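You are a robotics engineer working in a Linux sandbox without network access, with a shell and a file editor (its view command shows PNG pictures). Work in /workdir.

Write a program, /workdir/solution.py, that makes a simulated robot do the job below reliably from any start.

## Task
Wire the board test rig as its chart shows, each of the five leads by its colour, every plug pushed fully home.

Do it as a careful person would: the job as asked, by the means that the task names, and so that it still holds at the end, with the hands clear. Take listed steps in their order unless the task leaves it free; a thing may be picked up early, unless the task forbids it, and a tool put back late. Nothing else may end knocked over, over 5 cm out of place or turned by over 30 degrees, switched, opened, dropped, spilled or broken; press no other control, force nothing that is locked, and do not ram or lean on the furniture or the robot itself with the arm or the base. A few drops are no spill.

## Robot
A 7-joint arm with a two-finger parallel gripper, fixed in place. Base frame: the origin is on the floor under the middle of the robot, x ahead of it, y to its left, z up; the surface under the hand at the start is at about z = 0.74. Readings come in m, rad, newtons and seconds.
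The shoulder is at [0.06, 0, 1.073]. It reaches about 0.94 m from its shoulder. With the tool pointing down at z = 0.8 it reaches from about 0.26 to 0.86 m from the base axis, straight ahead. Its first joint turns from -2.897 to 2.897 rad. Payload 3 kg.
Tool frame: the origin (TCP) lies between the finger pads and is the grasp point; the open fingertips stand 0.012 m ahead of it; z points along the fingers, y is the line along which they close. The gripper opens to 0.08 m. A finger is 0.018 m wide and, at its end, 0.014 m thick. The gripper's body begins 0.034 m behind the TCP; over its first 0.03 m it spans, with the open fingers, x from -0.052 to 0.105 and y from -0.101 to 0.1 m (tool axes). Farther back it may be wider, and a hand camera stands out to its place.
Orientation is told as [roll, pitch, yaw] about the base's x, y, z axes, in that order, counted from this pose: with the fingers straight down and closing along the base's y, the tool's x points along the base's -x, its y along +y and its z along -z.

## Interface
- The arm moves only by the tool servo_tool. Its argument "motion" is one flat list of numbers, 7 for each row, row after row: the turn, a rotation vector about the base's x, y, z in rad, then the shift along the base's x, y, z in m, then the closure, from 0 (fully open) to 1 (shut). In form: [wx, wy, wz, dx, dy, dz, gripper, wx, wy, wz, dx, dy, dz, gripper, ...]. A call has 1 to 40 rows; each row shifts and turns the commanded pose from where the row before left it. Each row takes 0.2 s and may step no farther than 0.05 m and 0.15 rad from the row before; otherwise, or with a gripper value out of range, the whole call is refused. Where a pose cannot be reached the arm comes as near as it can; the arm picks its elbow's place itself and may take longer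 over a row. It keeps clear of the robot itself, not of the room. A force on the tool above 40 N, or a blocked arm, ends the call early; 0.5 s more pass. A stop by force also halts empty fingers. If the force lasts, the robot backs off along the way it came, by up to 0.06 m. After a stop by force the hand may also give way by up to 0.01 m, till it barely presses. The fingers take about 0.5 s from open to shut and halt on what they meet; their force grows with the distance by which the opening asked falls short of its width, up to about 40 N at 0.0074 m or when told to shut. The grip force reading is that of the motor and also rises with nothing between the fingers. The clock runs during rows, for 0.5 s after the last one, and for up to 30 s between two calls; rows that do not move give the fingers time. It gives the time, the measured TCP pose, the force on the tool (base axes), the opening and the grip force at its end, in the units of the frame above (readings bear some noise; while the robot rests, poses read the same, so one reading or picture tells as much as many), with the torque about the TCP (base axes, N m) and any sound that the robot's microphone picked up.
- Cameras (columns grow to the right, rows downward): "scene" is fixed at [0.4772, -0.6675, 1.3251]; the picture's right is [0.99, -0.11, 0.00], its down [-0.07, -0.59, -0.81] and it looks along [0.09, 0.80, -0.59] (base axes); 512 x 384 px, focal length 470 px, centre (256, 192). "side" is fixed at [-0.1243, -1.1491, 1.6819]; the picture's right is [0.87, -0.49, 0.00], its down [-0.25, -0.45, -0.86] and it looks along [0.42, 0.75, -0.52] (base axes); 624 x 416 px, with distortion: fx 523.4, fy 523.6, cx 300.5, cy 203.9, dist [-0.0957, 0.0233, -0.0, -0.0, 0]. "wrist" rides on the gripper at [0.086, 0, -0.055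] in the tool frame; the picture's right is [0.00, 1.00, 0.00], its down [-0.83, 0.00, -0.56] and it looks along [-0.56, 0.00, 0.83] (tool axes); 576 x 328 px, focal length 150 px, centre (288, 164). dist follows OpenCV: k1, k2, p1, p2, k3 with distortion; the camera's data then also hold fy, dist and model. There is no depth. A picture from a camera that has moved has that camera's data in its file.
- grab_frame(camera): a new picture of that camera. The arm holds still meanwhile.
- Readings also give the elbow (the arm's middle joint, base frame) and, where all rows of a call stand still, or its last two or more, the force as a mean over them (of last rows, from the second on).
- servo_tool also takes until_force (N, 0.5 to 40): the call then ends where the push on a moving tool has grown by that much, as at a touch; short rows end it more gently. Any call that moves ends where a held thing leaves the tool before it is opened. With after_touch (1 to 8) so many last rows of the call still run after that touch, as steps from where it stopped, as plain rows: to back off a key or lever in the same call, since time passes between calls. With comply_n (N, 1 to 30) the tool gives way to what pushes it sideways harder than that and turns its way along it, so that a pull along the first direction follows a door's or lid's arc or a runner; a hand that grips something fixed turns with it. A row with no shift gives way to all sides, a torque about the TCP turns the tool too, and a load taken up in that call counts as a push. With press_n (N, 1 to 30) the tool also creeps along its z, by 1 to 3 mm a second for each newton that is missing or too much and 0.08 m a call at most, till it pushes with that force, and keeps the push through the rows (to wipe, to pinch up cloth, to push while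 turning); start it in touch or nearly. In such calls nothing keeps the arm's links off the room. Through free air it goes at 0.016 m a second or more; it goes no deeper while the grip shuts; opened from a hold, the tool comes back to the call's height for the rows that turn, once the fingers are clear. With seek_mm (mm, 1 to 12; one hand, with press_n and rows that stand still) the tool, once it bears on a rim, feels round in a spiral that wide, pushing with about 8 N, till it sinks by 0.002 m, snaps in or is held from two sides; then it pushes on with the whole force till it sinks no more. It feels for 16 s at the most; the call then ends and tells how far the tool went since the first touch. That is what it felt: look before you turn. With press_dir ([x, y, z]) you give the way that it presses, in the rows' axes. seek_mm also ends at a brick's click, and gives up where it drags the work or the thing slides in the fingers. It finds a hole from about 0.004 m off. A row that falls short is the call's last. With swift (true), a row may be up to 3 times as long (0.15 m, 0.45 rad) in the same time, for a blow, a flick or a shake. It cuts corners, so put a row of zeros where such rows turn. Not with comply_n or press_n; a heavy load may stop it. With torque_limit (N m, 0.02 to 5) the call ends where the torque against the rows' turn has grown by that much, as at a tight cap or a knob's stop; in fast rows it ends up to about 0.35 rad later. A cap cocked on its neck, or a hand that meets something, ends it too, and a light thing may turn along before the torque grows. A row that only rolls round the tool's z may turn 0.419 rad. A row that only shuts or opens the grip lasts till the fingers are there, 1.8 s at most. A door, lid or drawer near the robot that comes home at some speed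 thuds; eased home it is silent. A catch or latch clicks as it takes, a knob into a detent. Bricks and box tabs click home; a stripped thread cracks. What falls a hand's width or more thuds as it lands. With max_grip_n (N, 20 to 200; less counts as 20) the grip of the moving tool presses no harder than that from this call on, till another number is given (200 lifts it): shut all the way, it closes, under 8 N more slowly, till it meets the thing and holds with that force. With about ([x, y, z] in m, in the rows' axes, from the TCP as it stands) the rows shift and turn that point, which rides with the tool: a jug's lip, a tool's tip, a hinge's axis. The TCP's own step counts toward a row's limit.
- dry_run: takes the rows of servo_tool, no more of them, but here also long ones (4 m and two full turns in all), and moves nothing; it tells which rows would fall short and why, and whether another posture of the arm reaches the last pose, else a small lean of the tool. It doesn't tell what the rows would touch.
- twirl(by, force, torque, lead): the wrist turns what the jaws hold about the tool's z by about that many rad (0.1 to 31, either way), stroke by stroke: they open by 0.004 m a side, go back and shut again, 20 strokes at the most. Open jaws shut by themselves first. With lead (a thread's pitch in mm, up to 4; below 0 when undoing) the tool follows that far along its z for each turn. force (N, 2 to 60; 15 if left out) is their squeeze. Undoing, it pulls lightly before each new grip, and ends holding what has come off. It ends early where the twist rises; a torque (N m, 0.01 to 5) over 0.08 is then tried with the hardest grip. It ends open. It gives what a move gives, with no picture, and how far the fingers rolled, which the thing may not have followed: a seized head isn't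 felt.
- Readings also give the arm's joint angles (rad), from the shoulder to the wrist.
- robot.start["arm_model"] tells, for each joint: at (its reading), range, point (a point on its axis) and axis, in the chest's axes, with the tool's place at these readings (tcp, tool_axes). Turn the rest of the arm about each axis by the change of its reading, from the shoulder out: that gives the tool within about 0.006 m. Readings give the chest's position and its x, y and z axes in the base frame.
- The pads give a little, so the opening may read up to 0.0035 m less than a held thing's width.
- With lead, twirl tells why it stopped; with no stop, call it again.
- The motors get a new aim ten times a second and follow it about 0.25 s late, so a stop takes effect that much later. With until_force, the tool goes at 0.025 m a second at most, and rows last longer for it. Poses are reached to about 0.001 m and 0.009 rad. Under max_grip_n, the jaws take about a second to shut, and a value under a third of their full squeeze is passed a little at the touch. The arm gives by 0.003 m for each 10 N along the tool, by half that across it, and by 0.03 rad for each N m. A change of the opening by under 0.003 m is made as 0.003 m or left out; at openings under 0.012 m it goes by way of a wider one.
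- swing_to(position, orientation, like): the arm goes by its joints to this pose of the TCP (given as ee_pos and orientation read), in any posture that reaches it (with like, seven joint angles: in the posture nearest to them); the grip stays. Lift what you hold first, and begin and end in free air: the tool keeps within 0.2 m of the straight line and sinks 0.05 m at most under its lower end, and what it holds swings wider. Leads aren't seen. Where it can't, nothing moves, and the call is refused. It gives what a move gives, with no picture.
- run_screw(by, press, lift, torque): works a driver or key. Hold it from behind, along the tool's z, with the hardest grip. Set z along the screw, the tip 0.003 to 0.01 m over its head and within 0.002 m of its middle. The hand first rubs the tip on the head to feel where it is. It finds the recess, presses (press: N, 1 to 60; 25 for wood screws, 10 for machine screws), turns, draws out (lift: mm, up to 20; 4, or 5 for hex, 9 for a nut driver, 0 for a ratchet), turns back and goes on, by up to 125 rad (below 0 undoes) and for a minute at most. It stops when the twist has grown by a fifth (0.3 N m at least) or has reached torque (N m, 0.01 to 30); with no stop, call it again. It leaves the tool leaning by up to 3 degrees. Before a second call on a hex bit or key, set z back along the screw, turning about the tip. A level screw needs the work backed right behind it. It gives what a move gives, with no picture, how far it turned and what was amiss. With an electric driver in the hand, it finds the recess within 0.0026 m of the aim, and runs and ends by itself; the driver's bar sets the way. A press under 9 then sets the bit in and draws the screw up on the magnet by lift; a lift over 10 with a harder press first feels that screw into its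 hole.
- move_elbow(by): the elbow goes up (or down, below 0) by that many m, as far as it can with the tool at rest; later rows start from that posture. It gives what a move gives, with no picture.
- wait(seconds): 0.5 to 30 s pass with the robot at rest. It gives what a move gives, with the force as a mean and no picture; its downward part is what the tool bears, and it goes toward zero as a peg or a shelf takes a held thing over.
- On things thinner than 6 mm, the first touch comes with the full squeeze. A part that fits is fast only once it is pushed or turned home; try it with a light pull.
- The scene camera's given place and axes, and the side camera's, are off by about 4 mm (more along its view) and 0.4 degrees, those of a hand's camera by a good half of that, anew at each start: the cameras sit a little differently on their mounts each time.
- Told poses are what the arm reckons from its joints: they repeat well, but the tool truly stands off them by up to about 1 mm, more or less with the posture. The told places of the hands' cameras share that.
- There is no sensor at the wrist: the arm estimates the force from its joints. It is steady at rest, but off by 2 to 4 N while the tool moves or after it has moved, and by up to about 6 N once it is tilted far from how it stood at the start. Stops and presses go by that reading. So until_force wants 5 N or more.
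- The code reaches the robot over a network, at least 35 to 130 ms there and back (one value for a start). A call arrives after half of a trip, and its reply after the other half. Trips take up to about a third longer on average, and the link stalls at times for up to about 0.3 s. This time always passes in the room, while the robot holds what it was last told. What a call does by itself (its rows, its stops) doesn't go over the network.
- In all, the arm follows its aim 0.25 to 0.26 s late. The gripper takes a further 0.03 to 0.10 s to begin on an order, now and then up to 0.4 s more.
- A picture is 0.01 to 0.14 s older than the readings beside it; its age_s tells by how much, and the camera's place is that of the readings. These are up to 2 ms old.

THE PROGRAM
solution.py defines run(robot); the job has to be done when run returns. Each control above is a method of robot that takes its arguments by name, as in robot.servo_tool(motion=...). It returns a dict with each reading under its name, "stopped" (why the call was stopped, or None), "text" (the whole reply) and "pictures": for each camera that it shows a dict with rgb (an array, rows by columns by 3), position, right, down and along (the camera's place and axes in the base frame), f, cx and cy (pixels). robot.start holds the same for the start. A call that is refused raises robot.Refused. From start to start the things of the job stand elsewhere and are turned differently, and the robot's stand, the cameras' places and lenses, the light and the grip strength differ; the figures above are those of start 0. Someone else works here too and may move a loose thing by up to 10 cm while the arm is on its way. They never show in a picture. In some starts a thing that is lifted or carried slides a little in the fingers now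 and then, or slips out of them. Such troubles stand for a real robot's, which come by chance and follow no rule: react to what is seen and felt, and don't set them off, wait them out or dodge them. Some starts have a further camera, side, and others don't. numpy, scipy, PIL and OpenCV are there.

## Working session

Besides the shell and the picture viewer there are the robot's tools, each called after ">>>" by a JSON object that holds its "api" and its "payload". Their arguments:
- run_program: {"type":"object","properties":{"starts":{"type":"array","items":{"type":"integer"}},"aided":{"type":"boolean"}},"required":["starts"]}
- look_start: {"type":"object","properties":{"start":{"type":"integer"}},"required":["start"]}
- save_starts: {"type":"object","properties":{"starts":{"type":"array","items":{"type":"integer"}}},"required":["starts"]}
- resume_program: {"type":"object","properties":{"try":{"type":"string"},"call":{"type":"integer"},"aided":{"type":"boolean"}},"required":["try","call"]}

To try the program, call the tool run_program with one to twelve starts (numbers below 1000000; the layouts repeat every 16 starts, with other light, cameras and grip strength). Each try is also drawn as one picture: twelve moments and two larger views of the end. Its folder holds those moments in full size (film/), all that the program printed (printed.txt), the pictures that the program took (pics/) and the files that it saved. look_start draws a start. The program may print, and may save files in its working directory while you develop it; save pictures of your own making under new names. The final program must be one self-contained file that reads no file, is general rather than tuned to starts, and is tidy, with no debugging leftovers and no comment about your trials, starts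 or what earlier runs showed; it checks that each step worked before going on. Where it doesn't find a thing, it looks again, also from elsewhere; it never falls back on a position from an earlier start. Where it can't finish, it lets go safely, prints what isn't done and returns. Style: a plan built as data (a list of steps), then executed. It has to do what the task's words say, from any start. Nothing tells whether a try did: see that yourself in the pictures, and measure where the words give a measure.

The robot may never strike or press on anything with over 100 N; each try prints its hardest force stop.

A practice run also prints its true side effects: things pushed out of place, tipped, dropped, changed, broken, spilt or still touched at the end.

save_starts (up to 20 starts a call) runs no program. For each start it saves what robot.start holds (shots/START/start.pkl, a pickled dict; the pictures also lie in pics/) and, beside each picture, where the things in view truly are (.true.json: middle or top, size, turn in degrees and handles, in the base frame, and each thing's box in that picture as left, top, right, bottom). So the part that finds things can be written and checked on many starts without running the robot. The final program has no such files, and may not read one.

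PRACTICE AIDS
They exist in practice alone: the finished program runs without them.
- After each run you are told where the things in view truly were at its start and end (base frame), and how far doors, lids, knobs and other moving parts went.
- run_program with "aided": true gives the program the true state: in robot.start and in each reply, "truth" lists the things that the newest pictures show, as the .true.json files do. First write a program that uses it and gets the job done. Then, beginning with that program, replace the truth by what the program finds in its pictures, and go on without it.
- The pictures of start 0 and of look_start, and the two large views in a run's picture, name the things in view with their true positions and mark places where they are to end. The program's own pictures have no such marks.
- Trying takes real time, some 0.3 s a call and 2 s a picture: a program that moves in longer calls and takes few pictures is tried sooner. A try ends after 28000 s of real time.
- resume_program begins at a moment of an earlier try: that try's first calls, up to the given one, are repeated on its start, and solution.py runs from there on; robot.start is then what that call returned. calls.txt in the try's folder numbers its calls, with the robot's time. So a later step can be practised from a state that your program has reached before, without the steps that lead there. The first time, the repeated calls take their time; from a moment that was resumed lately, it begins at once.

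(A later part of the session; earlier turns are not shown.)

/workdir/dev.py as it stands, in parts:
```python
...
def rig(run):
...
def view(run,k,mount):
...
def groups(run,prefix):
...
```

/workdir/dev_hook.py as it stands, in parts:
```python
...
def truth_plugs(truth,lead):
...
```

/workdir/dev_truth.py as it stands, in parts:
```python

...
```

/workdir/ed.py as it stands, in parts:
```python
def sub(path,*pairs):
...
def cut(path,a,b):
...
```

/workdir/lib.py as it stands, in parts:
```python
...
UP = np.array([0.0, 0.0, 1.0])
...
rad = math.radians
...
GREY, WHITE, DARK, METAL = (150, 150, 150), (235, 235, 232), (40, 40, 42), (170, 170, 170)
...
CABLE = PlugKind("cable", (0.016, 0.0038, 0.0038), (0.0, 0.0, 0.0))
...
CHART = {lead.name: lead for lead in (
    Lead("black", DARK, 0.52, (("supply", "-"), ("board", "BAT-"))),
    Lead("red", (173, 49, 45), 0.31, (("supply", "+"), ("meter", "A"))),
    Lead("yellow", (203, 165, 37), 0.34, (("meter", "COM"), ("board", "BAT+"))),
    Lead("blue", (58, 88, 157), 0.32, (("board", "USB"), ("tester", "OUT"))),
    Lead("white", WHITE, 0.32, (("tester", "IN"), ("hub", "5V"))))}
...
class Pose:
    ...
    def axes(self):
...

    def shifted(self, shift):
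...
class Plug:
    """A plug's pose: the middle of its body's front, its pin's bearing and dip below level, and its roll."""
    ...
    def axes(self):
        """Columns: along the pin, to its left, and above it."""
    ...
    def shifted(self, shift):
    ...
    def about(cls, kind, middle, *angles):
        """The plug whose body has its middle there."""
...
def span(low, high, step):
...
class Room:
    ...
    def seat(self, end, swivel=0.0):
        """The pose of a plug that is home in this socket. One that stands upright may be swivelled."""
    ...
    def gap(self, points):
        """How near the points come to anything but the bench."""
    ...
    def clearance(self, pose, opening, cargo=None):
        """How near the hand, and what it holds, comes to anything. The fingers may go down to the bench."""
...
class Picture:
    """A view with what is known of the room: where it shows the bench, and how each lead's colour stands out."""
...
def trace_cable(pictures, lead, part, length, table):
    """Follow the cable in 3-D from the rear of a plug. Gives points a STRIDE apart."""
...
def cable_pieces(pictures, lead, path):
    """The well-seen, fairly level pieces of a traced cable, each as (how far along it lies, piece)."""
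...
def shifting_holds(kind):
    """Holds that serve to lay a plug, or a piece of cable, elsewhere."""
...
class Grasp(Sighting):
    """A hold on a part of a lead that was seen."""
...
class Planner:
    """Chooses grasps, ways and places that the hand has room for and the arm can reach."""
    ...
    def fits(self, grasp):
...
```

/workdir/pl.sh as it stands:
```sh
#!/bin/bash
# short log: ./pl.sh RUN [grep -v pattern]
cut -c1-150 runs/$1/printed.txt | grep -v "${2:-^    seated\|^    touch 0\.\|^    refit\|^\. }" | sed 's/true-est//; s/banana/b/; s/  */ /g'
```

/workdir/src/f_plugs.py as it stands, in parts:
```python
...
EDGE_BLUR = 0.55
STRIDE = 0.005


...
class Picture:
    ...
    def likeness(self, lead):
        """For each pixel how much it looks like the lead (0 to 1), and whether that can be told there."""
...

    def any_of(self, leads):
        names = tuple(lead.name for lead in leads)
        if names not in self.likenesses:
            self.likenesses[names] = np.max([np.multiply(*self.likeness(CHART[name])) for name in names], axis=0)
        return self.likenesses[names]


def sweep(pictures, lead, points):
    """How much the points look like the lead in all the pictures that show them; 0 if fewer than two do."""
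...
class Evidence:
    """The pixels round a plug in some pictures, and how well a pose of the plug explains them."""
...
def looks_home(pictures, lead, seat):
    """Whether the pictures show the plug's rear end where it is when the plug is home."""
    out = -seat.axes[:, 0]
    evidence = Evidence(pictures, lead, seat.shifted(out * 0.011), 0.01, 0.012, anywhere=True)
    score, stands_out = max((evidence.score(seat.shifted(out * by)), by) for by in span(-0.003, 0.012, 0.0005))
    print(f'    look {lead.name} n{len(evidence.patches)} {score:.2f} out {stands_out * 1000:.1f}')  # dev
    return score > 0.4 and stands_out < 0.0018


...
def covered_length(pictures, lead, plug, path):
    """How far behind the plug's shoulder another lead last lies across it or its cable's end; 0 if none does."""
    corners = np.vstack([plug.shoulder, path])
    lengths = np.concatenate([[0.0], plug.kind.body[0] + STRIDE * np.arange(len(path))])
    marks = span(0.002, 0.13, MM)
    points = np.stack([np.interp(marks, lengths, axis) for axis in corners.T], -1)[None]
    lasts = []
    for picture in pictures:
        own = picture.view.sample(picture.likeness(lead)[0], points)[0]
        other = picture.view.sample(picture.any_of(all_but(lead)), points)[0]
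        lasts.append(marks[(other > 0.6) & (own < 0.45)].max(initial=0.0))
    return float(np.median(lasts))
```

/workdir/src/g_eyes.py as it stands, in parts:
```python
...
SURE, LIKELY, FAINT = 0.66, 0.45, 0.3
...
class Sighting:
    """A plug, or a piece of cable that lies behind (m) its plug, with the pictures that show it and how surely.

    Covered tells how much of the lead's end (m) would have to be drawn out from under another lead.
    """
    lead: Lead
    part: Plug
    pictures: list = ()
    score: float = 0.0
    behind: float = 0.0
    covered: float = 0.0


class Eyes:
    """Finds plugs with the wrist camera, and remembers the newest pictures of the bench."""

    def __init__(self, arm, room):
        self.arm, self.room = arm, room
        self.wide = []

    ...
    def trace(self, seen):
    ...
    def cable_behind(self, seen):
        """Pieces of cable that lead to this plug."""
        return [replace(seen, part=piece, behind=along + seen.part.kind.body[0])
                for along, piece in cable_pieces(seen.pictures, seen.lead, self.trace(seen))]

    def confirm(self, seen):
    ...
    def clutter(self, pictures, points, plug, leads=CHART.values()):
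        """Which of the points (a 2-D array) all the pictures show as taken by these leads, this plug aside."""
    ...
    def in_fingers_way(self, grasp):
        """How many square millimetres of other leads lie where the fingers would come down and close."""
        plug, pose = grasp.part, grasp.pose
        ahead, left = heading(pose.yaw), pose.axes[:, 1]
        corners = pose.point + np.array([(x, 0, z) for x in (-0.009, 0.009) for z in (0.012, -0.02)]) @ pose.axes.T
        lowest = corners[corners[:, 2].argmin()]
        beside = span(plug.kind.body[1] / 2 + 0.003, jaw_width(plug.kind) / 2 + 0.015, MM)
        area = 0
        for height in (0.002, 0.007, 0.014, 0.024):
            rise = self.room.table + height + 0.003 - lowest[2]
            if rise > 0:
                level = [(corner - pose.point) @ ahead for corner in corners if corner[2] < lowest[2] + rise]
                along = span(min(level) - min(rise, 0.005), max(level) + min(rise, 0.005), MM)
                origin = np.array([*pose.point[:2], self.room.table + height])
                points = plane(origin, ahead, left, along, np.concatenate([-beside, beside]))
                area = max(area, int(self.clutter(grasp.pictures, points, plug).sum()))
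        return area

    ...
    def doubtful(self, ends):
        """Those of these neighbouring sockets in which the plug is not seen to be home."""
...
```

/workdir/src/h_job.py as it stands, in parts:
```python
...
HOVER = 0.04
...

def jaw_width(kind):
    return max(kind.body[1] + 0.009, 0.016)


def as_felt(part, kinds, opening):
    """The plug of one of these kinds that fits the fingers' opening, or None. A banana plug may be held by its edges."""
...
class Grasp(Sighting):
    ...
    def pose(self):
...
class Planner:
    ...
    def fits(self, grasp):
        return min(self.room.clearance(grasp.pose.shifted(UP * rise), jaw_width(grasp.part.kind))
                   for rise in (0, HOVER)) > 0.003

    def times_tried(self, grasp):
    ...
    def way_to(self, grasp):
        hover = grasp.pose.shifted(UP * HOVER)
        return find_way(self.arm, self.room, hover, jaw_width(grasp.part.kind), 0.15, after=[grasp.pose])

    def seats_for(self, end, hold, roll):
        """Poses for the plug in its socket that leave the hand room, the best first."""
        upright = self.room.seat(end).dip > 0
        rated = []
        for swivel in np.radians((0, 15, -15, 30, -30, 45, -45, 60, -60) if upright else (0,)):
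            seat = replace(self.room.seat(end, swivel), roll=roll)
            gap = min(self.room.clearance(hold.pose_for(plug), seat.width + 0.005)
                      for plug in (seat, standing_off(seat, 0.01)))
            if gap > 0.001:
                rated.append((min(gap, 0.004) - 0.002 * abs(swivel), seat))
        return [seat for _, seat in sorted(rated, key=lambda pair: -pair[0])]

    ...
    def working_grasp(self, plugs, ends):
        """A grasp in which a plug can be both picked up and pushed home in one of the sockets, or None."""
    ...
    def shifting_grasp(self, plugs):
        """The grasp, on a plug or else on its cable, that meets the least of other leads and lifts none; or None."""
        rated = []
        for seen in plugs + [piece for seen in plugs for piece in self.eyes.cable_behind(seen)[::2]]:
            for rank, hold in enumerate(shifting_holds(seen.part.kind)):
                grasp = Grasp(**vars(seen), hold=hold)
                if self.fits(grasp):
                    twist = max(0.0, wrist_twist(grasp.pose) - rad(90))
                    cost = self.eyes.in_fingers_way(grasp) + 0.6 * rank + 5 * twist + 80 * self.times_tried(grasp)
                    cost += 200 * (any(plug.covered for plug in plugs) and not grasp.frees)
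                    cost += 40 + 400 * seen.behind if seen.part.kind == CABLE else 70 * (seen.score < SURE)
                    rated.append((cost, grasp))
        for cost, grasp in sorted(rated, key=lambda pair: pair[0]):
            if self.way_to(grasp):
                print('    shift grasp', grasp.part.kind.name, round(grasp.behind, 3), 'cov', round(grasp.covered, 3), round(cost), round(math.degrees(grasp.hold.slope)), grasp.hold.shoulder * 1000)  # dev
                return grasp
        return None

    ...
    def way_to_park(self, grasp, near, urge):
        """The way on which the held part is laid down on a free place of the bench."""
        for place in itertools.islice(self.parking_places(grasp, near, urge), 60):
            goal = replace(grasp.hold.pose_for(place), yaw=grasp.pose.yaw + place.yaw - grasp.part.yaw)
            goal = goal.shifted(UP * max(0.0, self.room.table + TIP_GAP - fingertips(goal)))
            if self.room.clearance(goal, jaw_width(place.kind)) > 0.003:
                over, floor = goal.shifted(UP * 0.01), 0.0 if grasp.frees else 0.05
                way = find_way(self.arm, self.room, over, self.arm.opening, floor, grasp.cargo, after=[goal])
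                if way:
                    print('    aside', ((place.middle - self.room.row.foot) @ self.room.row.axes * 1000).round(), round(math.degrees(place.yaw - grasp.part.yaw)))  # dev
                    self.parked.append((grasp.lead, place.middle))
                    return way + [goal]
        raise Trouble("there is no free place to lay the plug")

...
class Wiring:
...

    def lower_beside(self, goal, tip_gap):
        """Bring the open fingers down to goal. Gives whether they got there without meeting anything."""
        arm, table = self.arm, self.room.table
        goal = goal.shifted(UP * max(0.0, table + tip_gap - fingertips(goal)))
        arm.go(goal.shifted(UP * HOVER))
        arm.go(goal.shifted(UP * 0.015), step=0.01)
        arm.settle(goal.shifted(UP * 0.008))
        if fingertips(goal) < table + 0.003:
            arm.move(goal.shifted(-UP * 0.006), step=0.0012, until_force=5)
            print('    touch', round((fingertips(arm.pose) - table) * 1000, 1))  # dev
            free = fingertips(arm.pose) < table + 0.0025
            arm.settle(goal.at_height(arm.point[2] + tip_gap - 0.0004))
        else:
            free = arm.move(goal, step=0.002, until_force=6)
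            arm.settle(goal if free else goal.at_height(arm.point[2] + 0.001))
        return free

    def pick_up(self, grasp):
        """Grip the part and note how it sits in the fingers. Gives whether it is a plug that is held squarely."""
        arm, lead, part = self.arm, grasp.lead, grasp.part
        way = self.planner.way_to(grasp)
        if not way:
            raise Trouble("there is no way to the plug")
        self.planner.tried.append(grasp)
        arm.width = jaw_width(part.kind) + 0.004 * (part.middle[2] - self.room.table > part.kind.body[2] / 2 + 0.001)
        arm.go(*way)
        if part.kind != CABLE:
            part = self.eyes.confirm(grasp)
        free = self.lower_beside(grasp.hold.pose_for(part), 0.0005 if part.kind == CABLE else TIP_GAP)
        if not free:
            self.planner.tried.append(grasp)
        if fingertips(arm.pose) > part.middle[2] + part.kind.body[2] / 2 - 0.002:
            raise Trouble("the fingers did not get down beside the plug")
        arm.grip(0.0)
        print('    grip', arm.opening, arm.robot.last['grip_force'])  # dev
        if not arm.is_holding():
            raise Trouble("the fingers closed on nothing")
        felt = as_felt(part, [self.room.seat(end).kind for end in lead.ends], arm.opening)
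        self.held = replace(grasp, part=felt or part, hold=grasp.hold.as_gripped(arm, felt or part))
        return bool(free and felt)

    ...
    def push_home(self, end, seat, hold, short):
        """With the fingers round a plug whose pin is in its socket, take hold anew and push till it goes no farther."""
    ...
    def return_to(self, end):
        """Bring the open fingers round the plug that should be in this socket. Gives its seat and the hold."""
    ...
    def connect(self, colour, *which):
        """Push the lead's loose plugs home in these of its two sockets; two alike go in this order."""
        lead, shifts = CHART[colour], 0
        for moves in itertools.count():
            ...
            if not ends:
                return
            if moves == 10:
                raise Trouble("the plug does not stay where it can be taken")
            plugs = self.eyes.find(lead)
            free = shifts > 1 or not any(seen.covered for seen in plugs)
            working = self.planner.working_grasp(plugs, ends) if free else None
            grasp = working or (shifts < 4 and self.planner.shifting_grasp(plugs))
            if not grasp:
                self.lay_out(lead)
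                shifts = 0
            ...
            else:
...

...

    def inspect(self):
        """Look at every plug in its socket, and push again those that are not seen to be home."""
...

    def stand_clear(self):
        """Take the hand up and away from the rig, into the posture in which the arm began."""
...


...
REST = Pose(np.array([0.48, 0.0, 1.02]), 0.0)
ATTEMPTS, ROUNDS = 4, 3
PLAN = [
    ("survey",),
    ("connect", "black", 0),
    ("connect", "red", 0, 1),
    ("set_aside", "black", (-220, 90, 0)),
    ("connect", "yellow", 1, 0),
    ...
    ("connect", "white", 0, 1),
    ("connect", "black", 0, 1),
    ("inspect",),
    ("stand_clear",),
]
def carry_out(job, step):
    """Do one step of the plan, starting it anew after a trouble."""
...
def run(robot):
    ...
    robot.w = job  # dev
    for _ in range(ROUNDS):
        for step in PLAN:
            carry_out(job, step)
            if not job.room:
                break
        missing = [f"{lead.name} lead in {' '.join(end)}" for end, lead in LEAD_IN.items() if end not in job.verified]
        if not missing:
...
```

View /workdir/v/m.png

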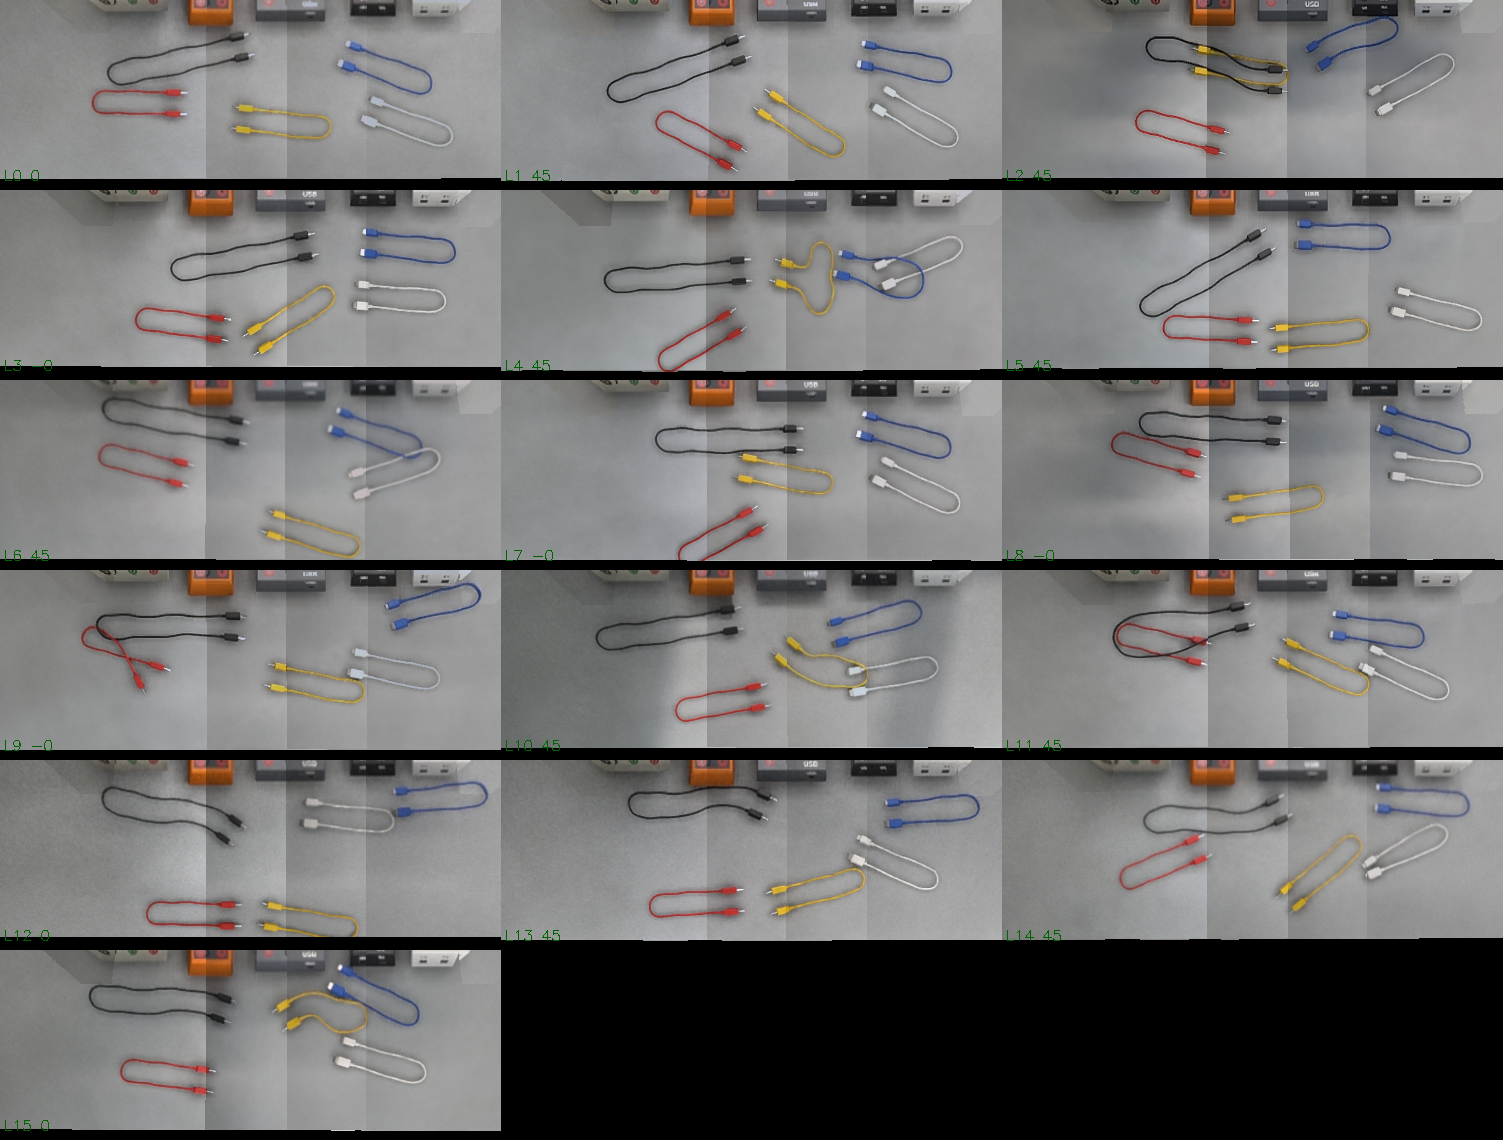

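```bash
cd /workdir && F='^    seated\|^    touch 0\.\|^\. \|push\|hover\|try \|look'; ./pl.sh 024_start63 "$F" | cut -c1-100 | sed -n '/^connect blue/,/^connect black/p' | head -48; echo; ./pl.sh 024_start48 "$F" | cut -c1-100 | sed -n '/^set_aside/,/^connect yel/p;/^connect black 0 1/,/^inspect/p'
```

```text
connect blue 0 1 956.1
 find 0.94 small [7, -273, 4] y64 d0 r0 #120 [0.0, -0.2, 0.0] yaw 0 dip 0
 find 0.96 wide [-31, -255, 4] y64 d0 r0 #120 [-1.1, -1.2, -0.5] yaw 0 dip 0
 touch -0.0
 grip 0.0152 27.8
 in hand 0.0152 OUT sw -0 wide [-19, -303, 14] y-0 d0 r0 #122 [-0.6, -0.3, 0.1] yaw 0 dip 0
 find 0.82 small [5, -274, 4] y55 d0 r0 #129 [0.1, -1.0, 0.0] yaw -1 dip 0
 shift grasp cable 0.089 cov 0.0 77 180 [-8. 0. 7.1]
 grip 0.003 28.3
 aside [-150. -210. 2.] 30
 find 0.96 small [2, -269, 4] y11 d0 r0 #136 [0.6, -1.0, 0.0] yaw -0 dip 0
 shift grasp cable 0.059 cov 0.0 64 180 [-8. 0. 7.1]
 touch -0.2
 grip 0.0029 28.1
 aside [-150. -150. 2.] 30
 find 0.85 small [-120, -115, 4] y49 d0 r0 #143 [1.1, -0.8, 0.0] yaw -179 dip 0
 shift grasp cable 0.059 cov 0.0 64 180 [-8. 0. 7.1]
 touch -0.1
 grip 0.0029 28.0
 aside [-210. -180. 2.] 60
 find 0.95 small [-225, -135, 4] y110 d0 r0 #150 [0.4, -0.2, 0.0] yaw 180 dip 0
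 touch -0.1
 grip 0.0122 27.8
 in hand 0.0122 USB sw -0 small [-25, -203, 13] y-0 d0 r0 #152 [0.7, -0.8, 0.9] yaw -179 dip 0
connect white 0 1 1461.3
 find 0.80 wide [-139, -261, 4] y59 d0 r0 #159 [-1.0, -0.3, -0.5] yaw 1 dip 0
 find 0.35 small [-218, -390, -2] y79 d-3 r53 #162 [127.3, -40.0, 53.1] yaw -7 dip 0
 shift grasp cable 0.075 cov 0.034 70 180 [-8. 0. 7.1]
 touch -0.2
 grip 0.003 28.1
 aside [-270. -390. 2.] 0
 find 0.89 wide [-246, -307, 4] y78 d0 r0 #169 [-0.5, -0.1, -0.5] yaw -1 dip 0
 find 0.43 wide [-252, -332, 4] y79 d0 r0 #169 [25.3, -0.5, -0.5] yaw -1 dip 0
 find 0.71 small [-128, -282, 4] y65 d0 r0 #172 [-1.2, -0.9, 0.0] yaw 0 dip 0
 shift grasp cable 0.039 cov 0.018 56 180 [-8. 0. 7.1]
 touch -0.1
 grip 0.004 28.1
 aside [-120. -390. 2.] 0
 find 0.88 small [-103, -367, 4] y49 d0 r0 #179 [-0.1, -0.9, 0.0] yaw -1 dip 0
 find 0.90 wide [-237, -315, 4] y82 d0 r0 #182 [-0.9, -0.4, -0.5] yaw 0 dip 0
 touch -0.1
 grip 0.0122 28.0
 in hand 0.0122 IN sw -0 small [-16, -346, 14] y-0 d0 r0 #184 [0.6, -0.8, 1.1] yaw 0 dip 1
 find 0.90 wide [-229, -308, 4] y107 d0 r0 #191 [-0.9, 0.1, -0.5] yaw 0 dip 0
 touch -0.3
 grip 0.0154 28.3
 in hand 0.0154 5V sw -0 wide [-18, -425, 14] y0 d-0 r0 #193 [-0.3, -0.9, 0.4] yaw 1 dip 0
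connect black 0 1 1826.3

set_aside black (-220, 90, 0) 525.9
 find 0.85 b [-26, -48, 5] y-79 d0 r0 #74 [2.0, 0.1, 0.6] yaw 1 dip 0
connect yellow 1 0 559.7
connect black 0 1 1448.7
 find 0.87 b [-26, -48, 5] y-79 d0 r0 #135 [2.1, -0.0, 0.6] yaw 0 dip 0
 spread 180 0
 aside [-150. 60. 6.] 0
 find 0.41 b [-152, 62, 14] y-9 d-31 r-14 #142 [-0.5, 5.6, -4.1] yaw 23 dip 8
 find 0.38 b [7, -324, 14] y-93 d-11 r25 #153 [-358.5, -108.2, 119.0] yaw 71 dip 0
 find 0.46 b [-152, 62, 13] y-6 d-27 r-38 #156 [0.1, 4.9, -0.8] yaw 20 dip 8
 shift grasp cable 0.083 cov 0.0 74 0 [8. 0. 7.1]
 grip 0.0025 42.9
 aside [-270. 150. 2.] 0
 find 0.55 b [-201, 131, 10] y34 d11 r19 #163 [2.9, -1.6, 0.4] yaw -0 dip 13
 find 0.34 b [-201, 122, 8] y137 d6 r28 #163 [0.5, -10.1, 7.0] yaw -103 dip 13
 find 0.55 b [-201, 131, 11] y34 d11 r18 #174 [3.2, -1.6, -0.1] yaw 0 dip 13
 find 0.32 b [17, -333, 14] y-16 d43 r-15 #177 [-223.5, 412.9, -112.1] yaw -13 dip 0
 find -1.00 b [13, -190, 5] y16 d0 r0 #180 [-106.0, 337.9, 0.6] yaw -45 dip 0
 shift grasp cable 0.053 cov 0.0 61 180 [-8. 0. 7.1]
 grip 0.0022 43.2
 aside [-270. 60. 2.] 0
 find 0.89 b [-184, 108, 5] y-26 d0 r0 #187 [0.4, -0.3, 0.6] yaw -1 dip 0
 find 0.88 b [-236, 85, 5] y36 d0 r0 #187 [0.9, -0.6, 1.6] yaw -0 dip 3
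 grip 0.0112 43.3
 in hand 0.0112 - sw -0 b [-29, 189, 26] y0 d-0 r0 #189 [0.0, 0.5, 2.1] yaw -0 dip -1
 find 0.88 b [-182, 65, 6] y12 d3 r6 #196 [0.9, -0.4, 0.8] yaw 1 dip 3
 grip 0.0112 42.9
 in hand 0.0112 BAT- sw -0 b [26, -148, 71] y180 d90 r0 #198 [0.7, -0.5, 1.0] yaw 1 dip 86
inspect 2143.4
```

```bash
cd /workdir && cat > t_skew.py <<'E'
from dev import *
runs='024_start48 024_start49 017_start2 024_start51 017_start4 017_start5 019_start6 024_start55 024_start56 024_start57 024_start58 022_start11 024_start60 024_start61 022_start14 024_start63'.split()
for r in runs:
    room,mount=rig(r); pl=Planner(None,room,None); o=[]
    ks=[g for n,g in groups(r,'find') if n=='black'][0][:4]
    vs=[view(r,k,mount) for k in ks]; pics=[Picture(v,room) for v in vs]
    for name in ('black','blue'):
        lead=CHART[name]; T=sum((truth_plugs(v.d['truth'],lead) for v in vs),[])
        t=min(T,key=lambda t:room.gap(t.middle))
        path=trace_cable(pics,lead,t,0.15,room.table); pcs=cable_pieces(pics,lead,path)
        s=f"{name} gap {room.gap(t.middle)*1000:.0f} plug:"
        for skews in ((0,),(20,-20)):
            s+=str(sum(pl.fits(Grasp(lead,Plug.about(t.kind,t.middle,t.yaw+rad(k)),hold=h)) for h in shifting_holds(t.kind) for k in skews))+'/'
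        for skews in ((0,),(30,-30),(45,-45)):
            ok=[a for a,p in pcs if any(pl.fits(Grasp(lead,Plug.about(CABLE,p.middle,p.yaw+rad(k)),hold=h)) for h in shifting_holds(CABLE) for k in skews)]
            s+=f" c{skews[0]}:{round(ok[0]*1000) if ok else '-'}({len(ok)})"
        o.append(s)
    print('L',int(r.split('start')[1])%16,' | '.join(o))
E
python3 t_skew.py
```

```text
L 0 black gap 26 plug:0/2/ c0:-(0) c30:40(3) c45:15(20) | blue gap 62 plug:18/36/ c0:15(26) c30:15(26) c45:15(26)
L 1 black gap 33 plug:0/2/ c0:50(1) c30:15(25) c45:15(26) | blue gap 59 plug:18/36/ c0:15(26) c30:15(26) c45:15(26)
L 2 black gap 99 plug:18/36/ c0:15(15) c30:15(17) c45:15(17) | blue gap 53 plug:13/22/ c0:-(0) c30:15(8) c45:15(10)
L 3 black gap 51 plug:10/22/ c0:15(26) c30:15(26) c45:15(26) | blue gap 54 plug:18/36/ c0:15(26) c30:15(26) c45:15(26)
L 4 black gap 92 plug:18/36/ c0:15(26) c30:15(26) c45:15(26) | blue gap 99 plug:18/36/ c0:15(26) c30:15(26) c45:15(26)
L 5 black gap 53 plug:18/32/ c0:15(26) c30:15(26) c45:15(26) | blue gap 28 plug:6/6/ c0:55(18) c30:15(25) c45:15(26)
L 6 black gap 33 plug:2/6/ c0:-(0) c30:-(0) c45:-(0) | blue gap 38 plug:18/30/ c0:15(26) c30:15(26) c45:15(26)
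L 7 black gap 57 plug:18/28/ c0:15(17) c30:15(26) c45:15(26) | blue gap 42 plug:18/32/ c0:15(26) c30:15(26) c45:15(26)
L 8 black gap 40 plug:6/18/ c0:40(3) c30:15(1) c45:15(9) | blue gap 29 plug:10/28/ c0:15(26) c30:15(26) c45:15(26)
L 9 black gap 43 plug:4/11/ c0:-(0) c30:15(8) c45:15(23) | blue gap 37 plug:13/30/ c0:20(3) c30:25(5) c45:25(6)
L 10 black gap 31 plug:0/0/ c0:-(0) c30:85(4) c45:15(15) | blue gap 66 plug:18/33/ c0:15(18) c30:15(24) c45:15(24)
L 11 black gap 25 plug:0/2/ c0:-(0) c30:-(0) c45:15(14) | blue gap 56 plug:18/30/ c0:15(26) c30:15(26) c45:15(26)
L 12 black gap 73 plug:15/33/ c0:15(5) c30:15(14) c45:15(16) | blue gap 33 plug:16/23/ c0:110(7) c30:100(9) c45:15(12)
L 13 black gap 30 plug:4/10/ c0:30(1) c30:15(2) c45:-(0) | blue gap 53 plug:18/33/ c0:15(26) c30:15(26) c45:15(26)
L 14 black gap 42 plug:14/26/ c0:15(14) c30:15(22) c45:15(26) | blue gap 24 plug:0/0/ c0:25(4) c30:15(6) c45:15(10)
L 15 black gap 47 plug:16/14/ c0:-(0) c30:15(3) c45:15(9) | blue gap 12 plug:0/0/ c0:50(19) c30:30(23) c45:15(26)
```

```bash
cd /workdir && ./pl.sh 024_start51 '^    seated\|^\. \|try ' | cut -c1-130 | sed -n '3,14p;/^connect yellow/,/^connect blue/p' | head -52; grep -n "^ *[0-9]* .*13[0-9]\.[0-9]" runs/024_start51/calls.txt | cut -c1-220 | head; grep -h "stop\]" runs/02[2-4]_*/printed.txt | grep -v "changed by" | cut -c1-150
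```

```text
connect black 0 88.4
 find 0.88 b [-84, -189, 5] y-80 d0 r0 #25 [1.5, 0.1, 0.8] yaw -0 dip 0
 find 0.82 b [-43, -181, 5] y-80 d0 r0 #25 [0.9, 0.7, 0.8] yaw -0 dip 0
 shift grasp b 0.0 cov 0.0 1 0 [14. 0. 7.65]
 hover 0.86 b [-84, -189, 5] y-80 d0 r0 #26 [1.5, 0.1, 0.8] yaw -0 dip 0
 [stop] 135.8 stopped in row 11: the force on the tool passed its limit at [0.0, -1.0, 0.8] [0.5819, -0.0988, 0.752]
 touch 0.4
 grip 0.0112 27.0
 aside [-120. 120. 6.] 30
 find 0.86 b [-44, -179, 5] y-78 d0 r0 #33 [1.1, 0.4, 0.8] yaw 0 dip 0
 find 0.78 b [-185, 83, 6] y-112 d1 r-25 #36 [1.2, 1.6, 1.5] yaw 2 dip 0
 shift grasp b 0.0 cov 0.0 1 20 [ 9.734 0. 14.1894]
connect yellow 1 0 551.1
 find 0.95 b [-226, -88, 5] y121 d0 r0 #81 [0.8, 0.2, 0.8] yaw -0 dip 0
 find 0.95 b [-262, -110, 5] y122 d0 r0 #81 [0.8, -0.0, 0.8] yaw -1 dip 0
 hover 0.95 b [-226, -88, 5] y121 d0 r0 #82 [0.8, 0.2, 0.8] yaw -0 dip 0
 touch 0.7
 grip 0.0116 26.9
 in hand 0.0116 BAT+ sw -0 b [26, -111, 71] y-180 d90 r0 #83 [1.2, -0.3, 2.3] yaw 0 dip 81
 push 15.1:3 14.9:10 | side [ 0.3 -0.3] [-2. -1.]
 push 14.8:4 14.7:11 | side [0.6 0.3] [-0. 0.]
 push 14.9:1 14.6:12 | side [-0.5 -0.2] [-2. 1.]
 push 15.1:2 14.9:8 14.7:15 | side [0.4 0.3] [-2. -1.]
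 push 15.1:2 14.9:8 14.8:15 | side [-0.6 0.5] [-0. 2.]
 push 14.9:3 14.6:11 | side [ 0.3 -0.2] [1. 1.]
 push 15.1:4 14.8:12 | side [-0. 0.4] [-1. -0.]
 push 15.0:4 15.0:12 | side [-0.1 0.4] [0. 1.]
 push 15.0:4 15.0:12 | side [-0. 1.2] [-0. 2.]
 push 14.8:2 14.7:11 | side [0.9 0.8] [-1. -0.]
 push 14.8:3 14.6:9 14.4:16 | side [-0. -0.1] [-2. -0.]
 push 14.8:4 14.6:11 | side [-0.1 -0.3] [-1. 1.]
 push 15.1:4 14.9:10 | side [-0.4 0. ] [ 0. -0.]
 push 15.0:1 15.0:9 15.0:16 | side [ 0.4 -0.3] [-2. 1.]
 push 14.9:1 14.9:11 | side [-0.5 0.7] [-1. 0.]
 push 14.5:1 13.1:5 11.3:8 10.3:13 9.1:17 8.8:21 | side [ 0.6 -0.4] [-0. -3.]
 push 15.2:3 15.1:11 | side [-0.5 0.1] [-1. 1.]
 push 14.9:2 14.7:11 | side [0.6 0.2] [-1. 0.]
Trouble in step ('connect', 'yellow', 1, 0): the plug did not go in
 aside [-210. -60. 6.] 0
connect yellow 1 0 840.4
 find 0.96 b [-210, -61, 8] y142 d8 r4 #90 [-0.1, -0.7, -0.7] yaw -0 dip 7
 find 0.94 b [-245, -93, 5] y128 d0 r0 #90 [0.3, 0.1, 0.8] yaw 0 dip 0
 hover 0.96 b [-210, -61, 8] y142 d8 r4 #91 [-0.1, -0.7, -0.7] yaw -0 dip 7
 grip 0.0116 27.2
 in hand 0.0116 BAT+ sw -0 b [26, -111, 72] y180 d90 r0 #92 [0.5, 0.1, -0.4] yaw 0 dip 86
 push 13.7:1 11.9:2 9.2:5 6.2:5 5.7:11 4.5:16 0.3:10 -0.1:17 -0.2:22 | side [0.2 0.4] [1. 0.]
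 push -0.1:6 -0.2:14 -0.3:21 -0.4:26 | side [-0. 0.6] [1. 3.]
 find 0.95 b [-88, -139, 10] y155 d13 r6 #99 [-0.2, -0.1, 0.6] yaw 19 dip 11
 hover 0.91 b [-88, -139, 10] y155 d13 r6 #100 [-0.2, -0.1, 0.6] yaw 19 dip 11
 grip 0.0112 27.1
 in hand 0.0112 COM sw 45 b [18, 0, 80] y-135 d90 r0 #101 [-0.3, 0.2, -0.8] yaw 88 dip 88
 push 15.1:0 11.7:1 9.9:4 8.7:7 5.3:7 4.1:12 3.3:17 -0.5:12 -0.6:18 -0.7:20 -0.7:22 | side [0. 0.6] [-2. 5.]
110:110 130.0 s servo_tool
111:111 130.8 s servo_tool
112:112 131.6 s servo_tool
113:113 132.3 s servo_tool
114:114 133.1 s servo_tool
115:115 135.8 s servo_tool
116:116 136.6 s servo_tool
117:117 137.4 s servo_tool
118:118 138.1 s servo_tool
119:119 138.9 s servo_tool
    [stop] 672.1 stopped in row 10: the force on the tool passed its limit at [0.3, 0.4, 0.8] [0.3805, 0.3158, 0.7531]
    [stop] 2031.3 stopped in row 2: the held thing left the tool; the commande [0.3, -0.4, -1.0] [0.6045, -0.1739, 0.776]
    [stop] 639.1 stopped in row 2: the force on the tool passed its limit at  [-0.3, -3.4, 3.2] [0.5265, -0.2281, 0.7616]
    [stop] 135.8 stopped in row 11: the force on the tool passed its limit at [0.0, -1.0, 0.8] [0.5819, -0.0988, 0.752]
```

```bash
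cd /workdir && cp -r src src_024 && python3 - <<'E'
from ed import *
sub('src/f_plugs.py',
('''    def any_of(self, leads):
        names = tuple(lead.name for lead in leads)
        if names not in self.likenesses:
            self.likenesses[names] = np.max([np.multiply(*self.likeness(CHART[name])) for name in names], axis=0)
        return self.likenesses[names]
''','''    def any_of(self, leads):
        """For each pixel how much it looks like one of the leads, and not merely like a shadow."""
        leads = tuple(leads)
        if leads not in self.likenesses:
            self.likenesses[leads] = np.max([np.multiply(*self.likeness(lead)) - SHADOW * (lead.colour == DARK)
                                             for lead in leads], axis=0).astype(np.float32)
        return self.likenesses[leads]
'''),
('STRIDE = 0.005\n','SHADOW = 0.2\nSTRIDE = 0.005\n'),
('(other > 0.6) & (own < 0.45)','(other > 0.55) & (own < 0.45)'),
('''    """Whether the pictures show the plug's rear end where it is when the plug is home."""
    out = -seat.axes[:, 0]
    evidence = Evidence(pictures, lead, seat.shifted(out * 0.011), 0.01, 0.012, anywhere=True)
    score, stands_out = max((evidence.score(seat.shifted(out * by)), by) for by in span(-0.003, 0.012, 0.0005))
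    print(f'    look {lead.name} n{len(evidence.patches)} {score:.2f} out {stands_out * 1000:.1f}')  # dev
    return score > 0.4 and stands_out < 0.0018
''','''    """Whether the clearest of the pictures shows the plug's rear end where it is when the plug is home."""
    out = -seat.axes[:, 0]
    views = [Evidence([picture], lead, seat.shifted(out * 0.011), 0.01, 0.012, anywhere=True) for picture in pictures]
    score, stands_out = max(((evidence.score(seat.shifted(out * by)), by)
                             for evidence in views for by in span(-0.003, 0.012, 0.0005)), default=(0.0, 0.0))
    print(f'    look {lead.name} n{len(views)} {score:.2f} out {stands_out * 1000:.1f}')  # dev
    return score > 0.5 and stands_out < 0.0023
'''))
sub('src/g_eyes.py',
('''    Covered tells how much of the lead's end (m) would have to be drawn out from under another lead.
    """''','''    Covered tells how much of the lead's end (m) would have to be drawn out from under another lead.
    A piece with a skew is given as it will lie once the closing fingers have turned it by that much.
    """'''),
('''    covered: float = 0.0

''','''    covered: float = 0.0
    skew: float = 0.0

    @property
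    def jaws(self):
        """How far the fingers have to be open to go round the part."""
        return max(self.part.kind.body[1] + 0.009, 0.016) + 0.015 * abs(self.skew)

'''),
('''        """Pieces of cable that lead to this plug."""
        return [replace(seen, part=piece, behind=along + seen.part.kind.body[0])
                for along, piece in cable_pieces(seen.pictures, seen.lead, self.trace(seen))]
''','''        """Pieces of cable that lead to this plug, to be pinched squarely or askew."""
        return [replace(seen, part=Plug.about(CABLE, piece.middle, piece.yaw + skew), skew=skew,
                        behind=along + seen.part.kind.body[0])
                for along, piece in cable_pieces(seen.pictures, seen.lead, self.trace(seen))[::2]
                for skew in np.radians((0, 45, -45))]
'''),
('jaw_width(plug.kind) / 2 + 0.015','grasp.jaws / 2 + 0.015'),
('''        beside = span(plug.kind.body[1] / 2 + 0.003, grasp''','''        lying = Plug.about(CABLE, plug.middle, plug.yaw - grasp.skew) if grasp.skew else plug
        beside = span(plug.kind.body[1] / 2 + 0.003, grasp'''),
('self.clutter(grasp.pictures, points, plug).sum()','self.clutter(grasp.pictures, points, lying).sum()'))
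sub('src/h_job.py',
('''def jaw_width(kind):
    return max(kind.body[1] + 0.009, 0.016)


''',''),
('''        return min(self.room.clearance(grasp.pose.shifted(UP * rise), jaw_width(grasp.part.kind))
                   for rise in (0, HOVER)) > 0.003
''','''        return min(self.room.clearance(grasp.pose.shifted(UP * rise), grasp.jaws) for rise in (0, HOVER)) > 0.003

    def is_cornered(self, seen):
        """Whether the plug lies so hard by an instrument that the hand has no room to take it."""
        return not any(self.fits(Grasp(**vars(seen), hold=hold)) for hold in shifting_holds(seen.part.kind))
'''),
('hover, jaw_width(grasp.part.kind), 0.15','hover, grasp.jaws, 0.15'),
('if gap > 0.001:','if gap > -0.001:'),
('self.eyes.cable_behind(seen)[::2]]','self.eyes.cable_behind(seen)]'),
('''cost += 40 + 400 * seen.behind if seen.part.kind == CABLE else 70 * (seen.score < SURE)
''','''cost += 40 + 400 * seen.behind if seen.part.kind == CABLE else 70 * (seen.score < SURE)
                    cost += 15 * abs(seen.skew)
'''),
("round(grasp.behind, 3), 'cov'","round(grasp.behind, 3), 'skew', round(grasp.skew, 1), 'cov'"),
('self.room.clearance(goal, jaw_width(place.kind))','self.room.clearance(goal, replace(grasp, skew=0.0).jaws)'),
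('arm.width = jaw_width(part.kind) + 0.004','arm.width = grasp.jaws + 0.004'),
('''            free = shifts > 1 or not any(seen.covered for seen in plugs)
            working = self.planner.working_grasp(plugs, ends) if free else None
            grasp = working or (shifts < 4 and self.planner.shifting_grasp(plugs))
''','''            cornered = [seen for seen in plugs if self.planner.is_cornered(seen)]
            first = self.planner.shifting_grasp(cornered) if shifts < 2 else None
            free = not first and (shifts > 1 or not any(seen.covered for seen in plugs))
            working = self.planner.working_grasp(plugs, ends) if free else None
            grasp = first or working or (shifts < 5 and self.planner.shifting_grasp(plugs))
'''),
('if moves == 10:','if moves == 12:'))
cut('src/h_job.py','    def inspect(self):','    def stand_clear(self):')
sub('src/h_job.py',
('    def stand_clear(self):','''    def inspect(self, instrument):
        """Look at the plugs in an instrument's sockets, and push again those that are not seen to be home."""
        self.verified = {end for end in self.verified if end[0] != instrument}
        for upright in (False, True):
            ends = [end for end, seat in self.room.seated.items() if (end[0], seat.dip > 0) == (instrument, upright)]
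            for end in self.eyes.doubtful(ends) if ends else ():
                self.push_home(end, *self.return_to(end), 0.0)
            self.verified.update(ends)

    def stand_clear(self):'''),
('''ATTEMPTS, ROUNDS = 4, 3
''','''ATTEMPTS, ROUNDS = 4, 5
INSPECTION = [("inspect", instrument) for instrument in ("hub", "tester", "board", "meter", "supply")]
'''),
('''    ("connect", "black", 0, 1),
    ("inspect",),
''','''    *INSPECTION,
    ("connect", "black", 0, 1),
    *INSPECTION,
'''),
('''    for _ in range(ROUNDS):
        for step in PLAN:
            carry_out(job, step)
            if not job.room:
                break
''','''    for rounds_left in reversed(range(ROUNDS)):
        for step in PLAN:
            before = job.plugs_in()
            carry_out(job, step)
            if not job.room or (rounds_left and job.plugs_in() < before):
                job.verified.clear()
                break
'''),
('''    def lower_beside(self, goal, tip_gap):''','''    def plugs_in(self):
        return len(self.room.seated) if self.room else 0

    def lower_beside(self, goal, tip_gap):'''))
E
sed -n '/^def carry_out/,$p' src/h_job.py; grep -n jaw_width src/*; ./build.sh dev; sed -i 's/c0:/c0:/; s/Grasp(lead,Plug.about(CABLE,p.middle,p.yaw+rad(k)),hold=h)/Grasp(lead,Plug.about(CABLE,p.middle,p.yaw+rad(k)),skew=rad(k),hold=h)/' t_skew.py; python3 t_skew.py | grep "L 0\|L 1 \|L 10\|L 11\|L 14\|L 15"
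```

```text
def carry_out(job, step):
    """Do one step of the plan, starting it anew after a trouble."""
    name, *arguments = step
    for _ in range(ATTEMPTS):
        print(name, *arguments, job.arm.robot.last['clock'])  # dev
        try:
            return getattr(job, name)(*arguments)
        except (Trouble, job.arm.robot.Refused) as trouble:
            print(f"Trouble in step {step}: {trouble}")
            job.recover()


def run(robot):
    robot = _Spy(robot)  # dev
    job = Wiring(robot)
    robot.w = job  # dev
    for rounds_left in reversed(range(ROUNDS)):
        for step in PLAN:
            before = job.plugs_in()
            carry_out(job, step)
            if not job.room or (rounds_left and job.plugs_in() < before):
                job.verified.clear()
                break
        missing = [f"{lead.name} lead in {' '.join(end)}" for end, lead in LEAD_IN.items() if end not in job.verified]
        if not missing:
            break
    print("Not done: " + "; ".join(missing) if missing else "All ten plugs are home.")
    print('END', robot.last['clock'], '\n.' + ' ' * 2500 + '.')  # dev
L 0 black gap 26 plug:0/2/ c0:-(0) c30:105(2) c45:30(16) | blue gap 62 plug:18/36/ c0:15(26) c30:15(26) c45:15(26)
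L 1 black gap 33 plug:0/2/ c0:50(1) c30:15(25) c45:15(26) | blue gap 59 plug:18/36/ c0:15(26) c30:15(26) c45:15(26)
L 10 black gap 31 plug:0/0/ c0:-(0) c30:85(4) c45:65(12) | blue gap 66 plug:18/33/ c0:15(18) c30:15(18) c45:15(22)
L 11 black gap 25 plug:0/2/ c0:-(0) c30:-(0) c45:-(0) | blue gap 56 plug:18/30/ c0:15(26) c30:15(26) c45:15(26)
L 14 black gap 42 plug:14/26/ c0:15(14) c30:15(22) c45:15(26) | blue gap 24 plug:0/0/ c0:25(4) c30:45(5) c45:50(7)
L 15 black gap 47 plug:16/14/ c0:-(0) c30:15(1) c45:15(5) | blue gap 12 plug:0/0/ c0:50(19) c30:35(22) c45:15(26)
```

```bash
cd /workdir; nproc; free -g | head -2; df -h /workdir | tail -1
```

```text
2
               total        used        free      shared  buff/cache   available
Mem:               3           0           2           0           1           3
/dev/vda        252G  7.4G   74G  10% /
```

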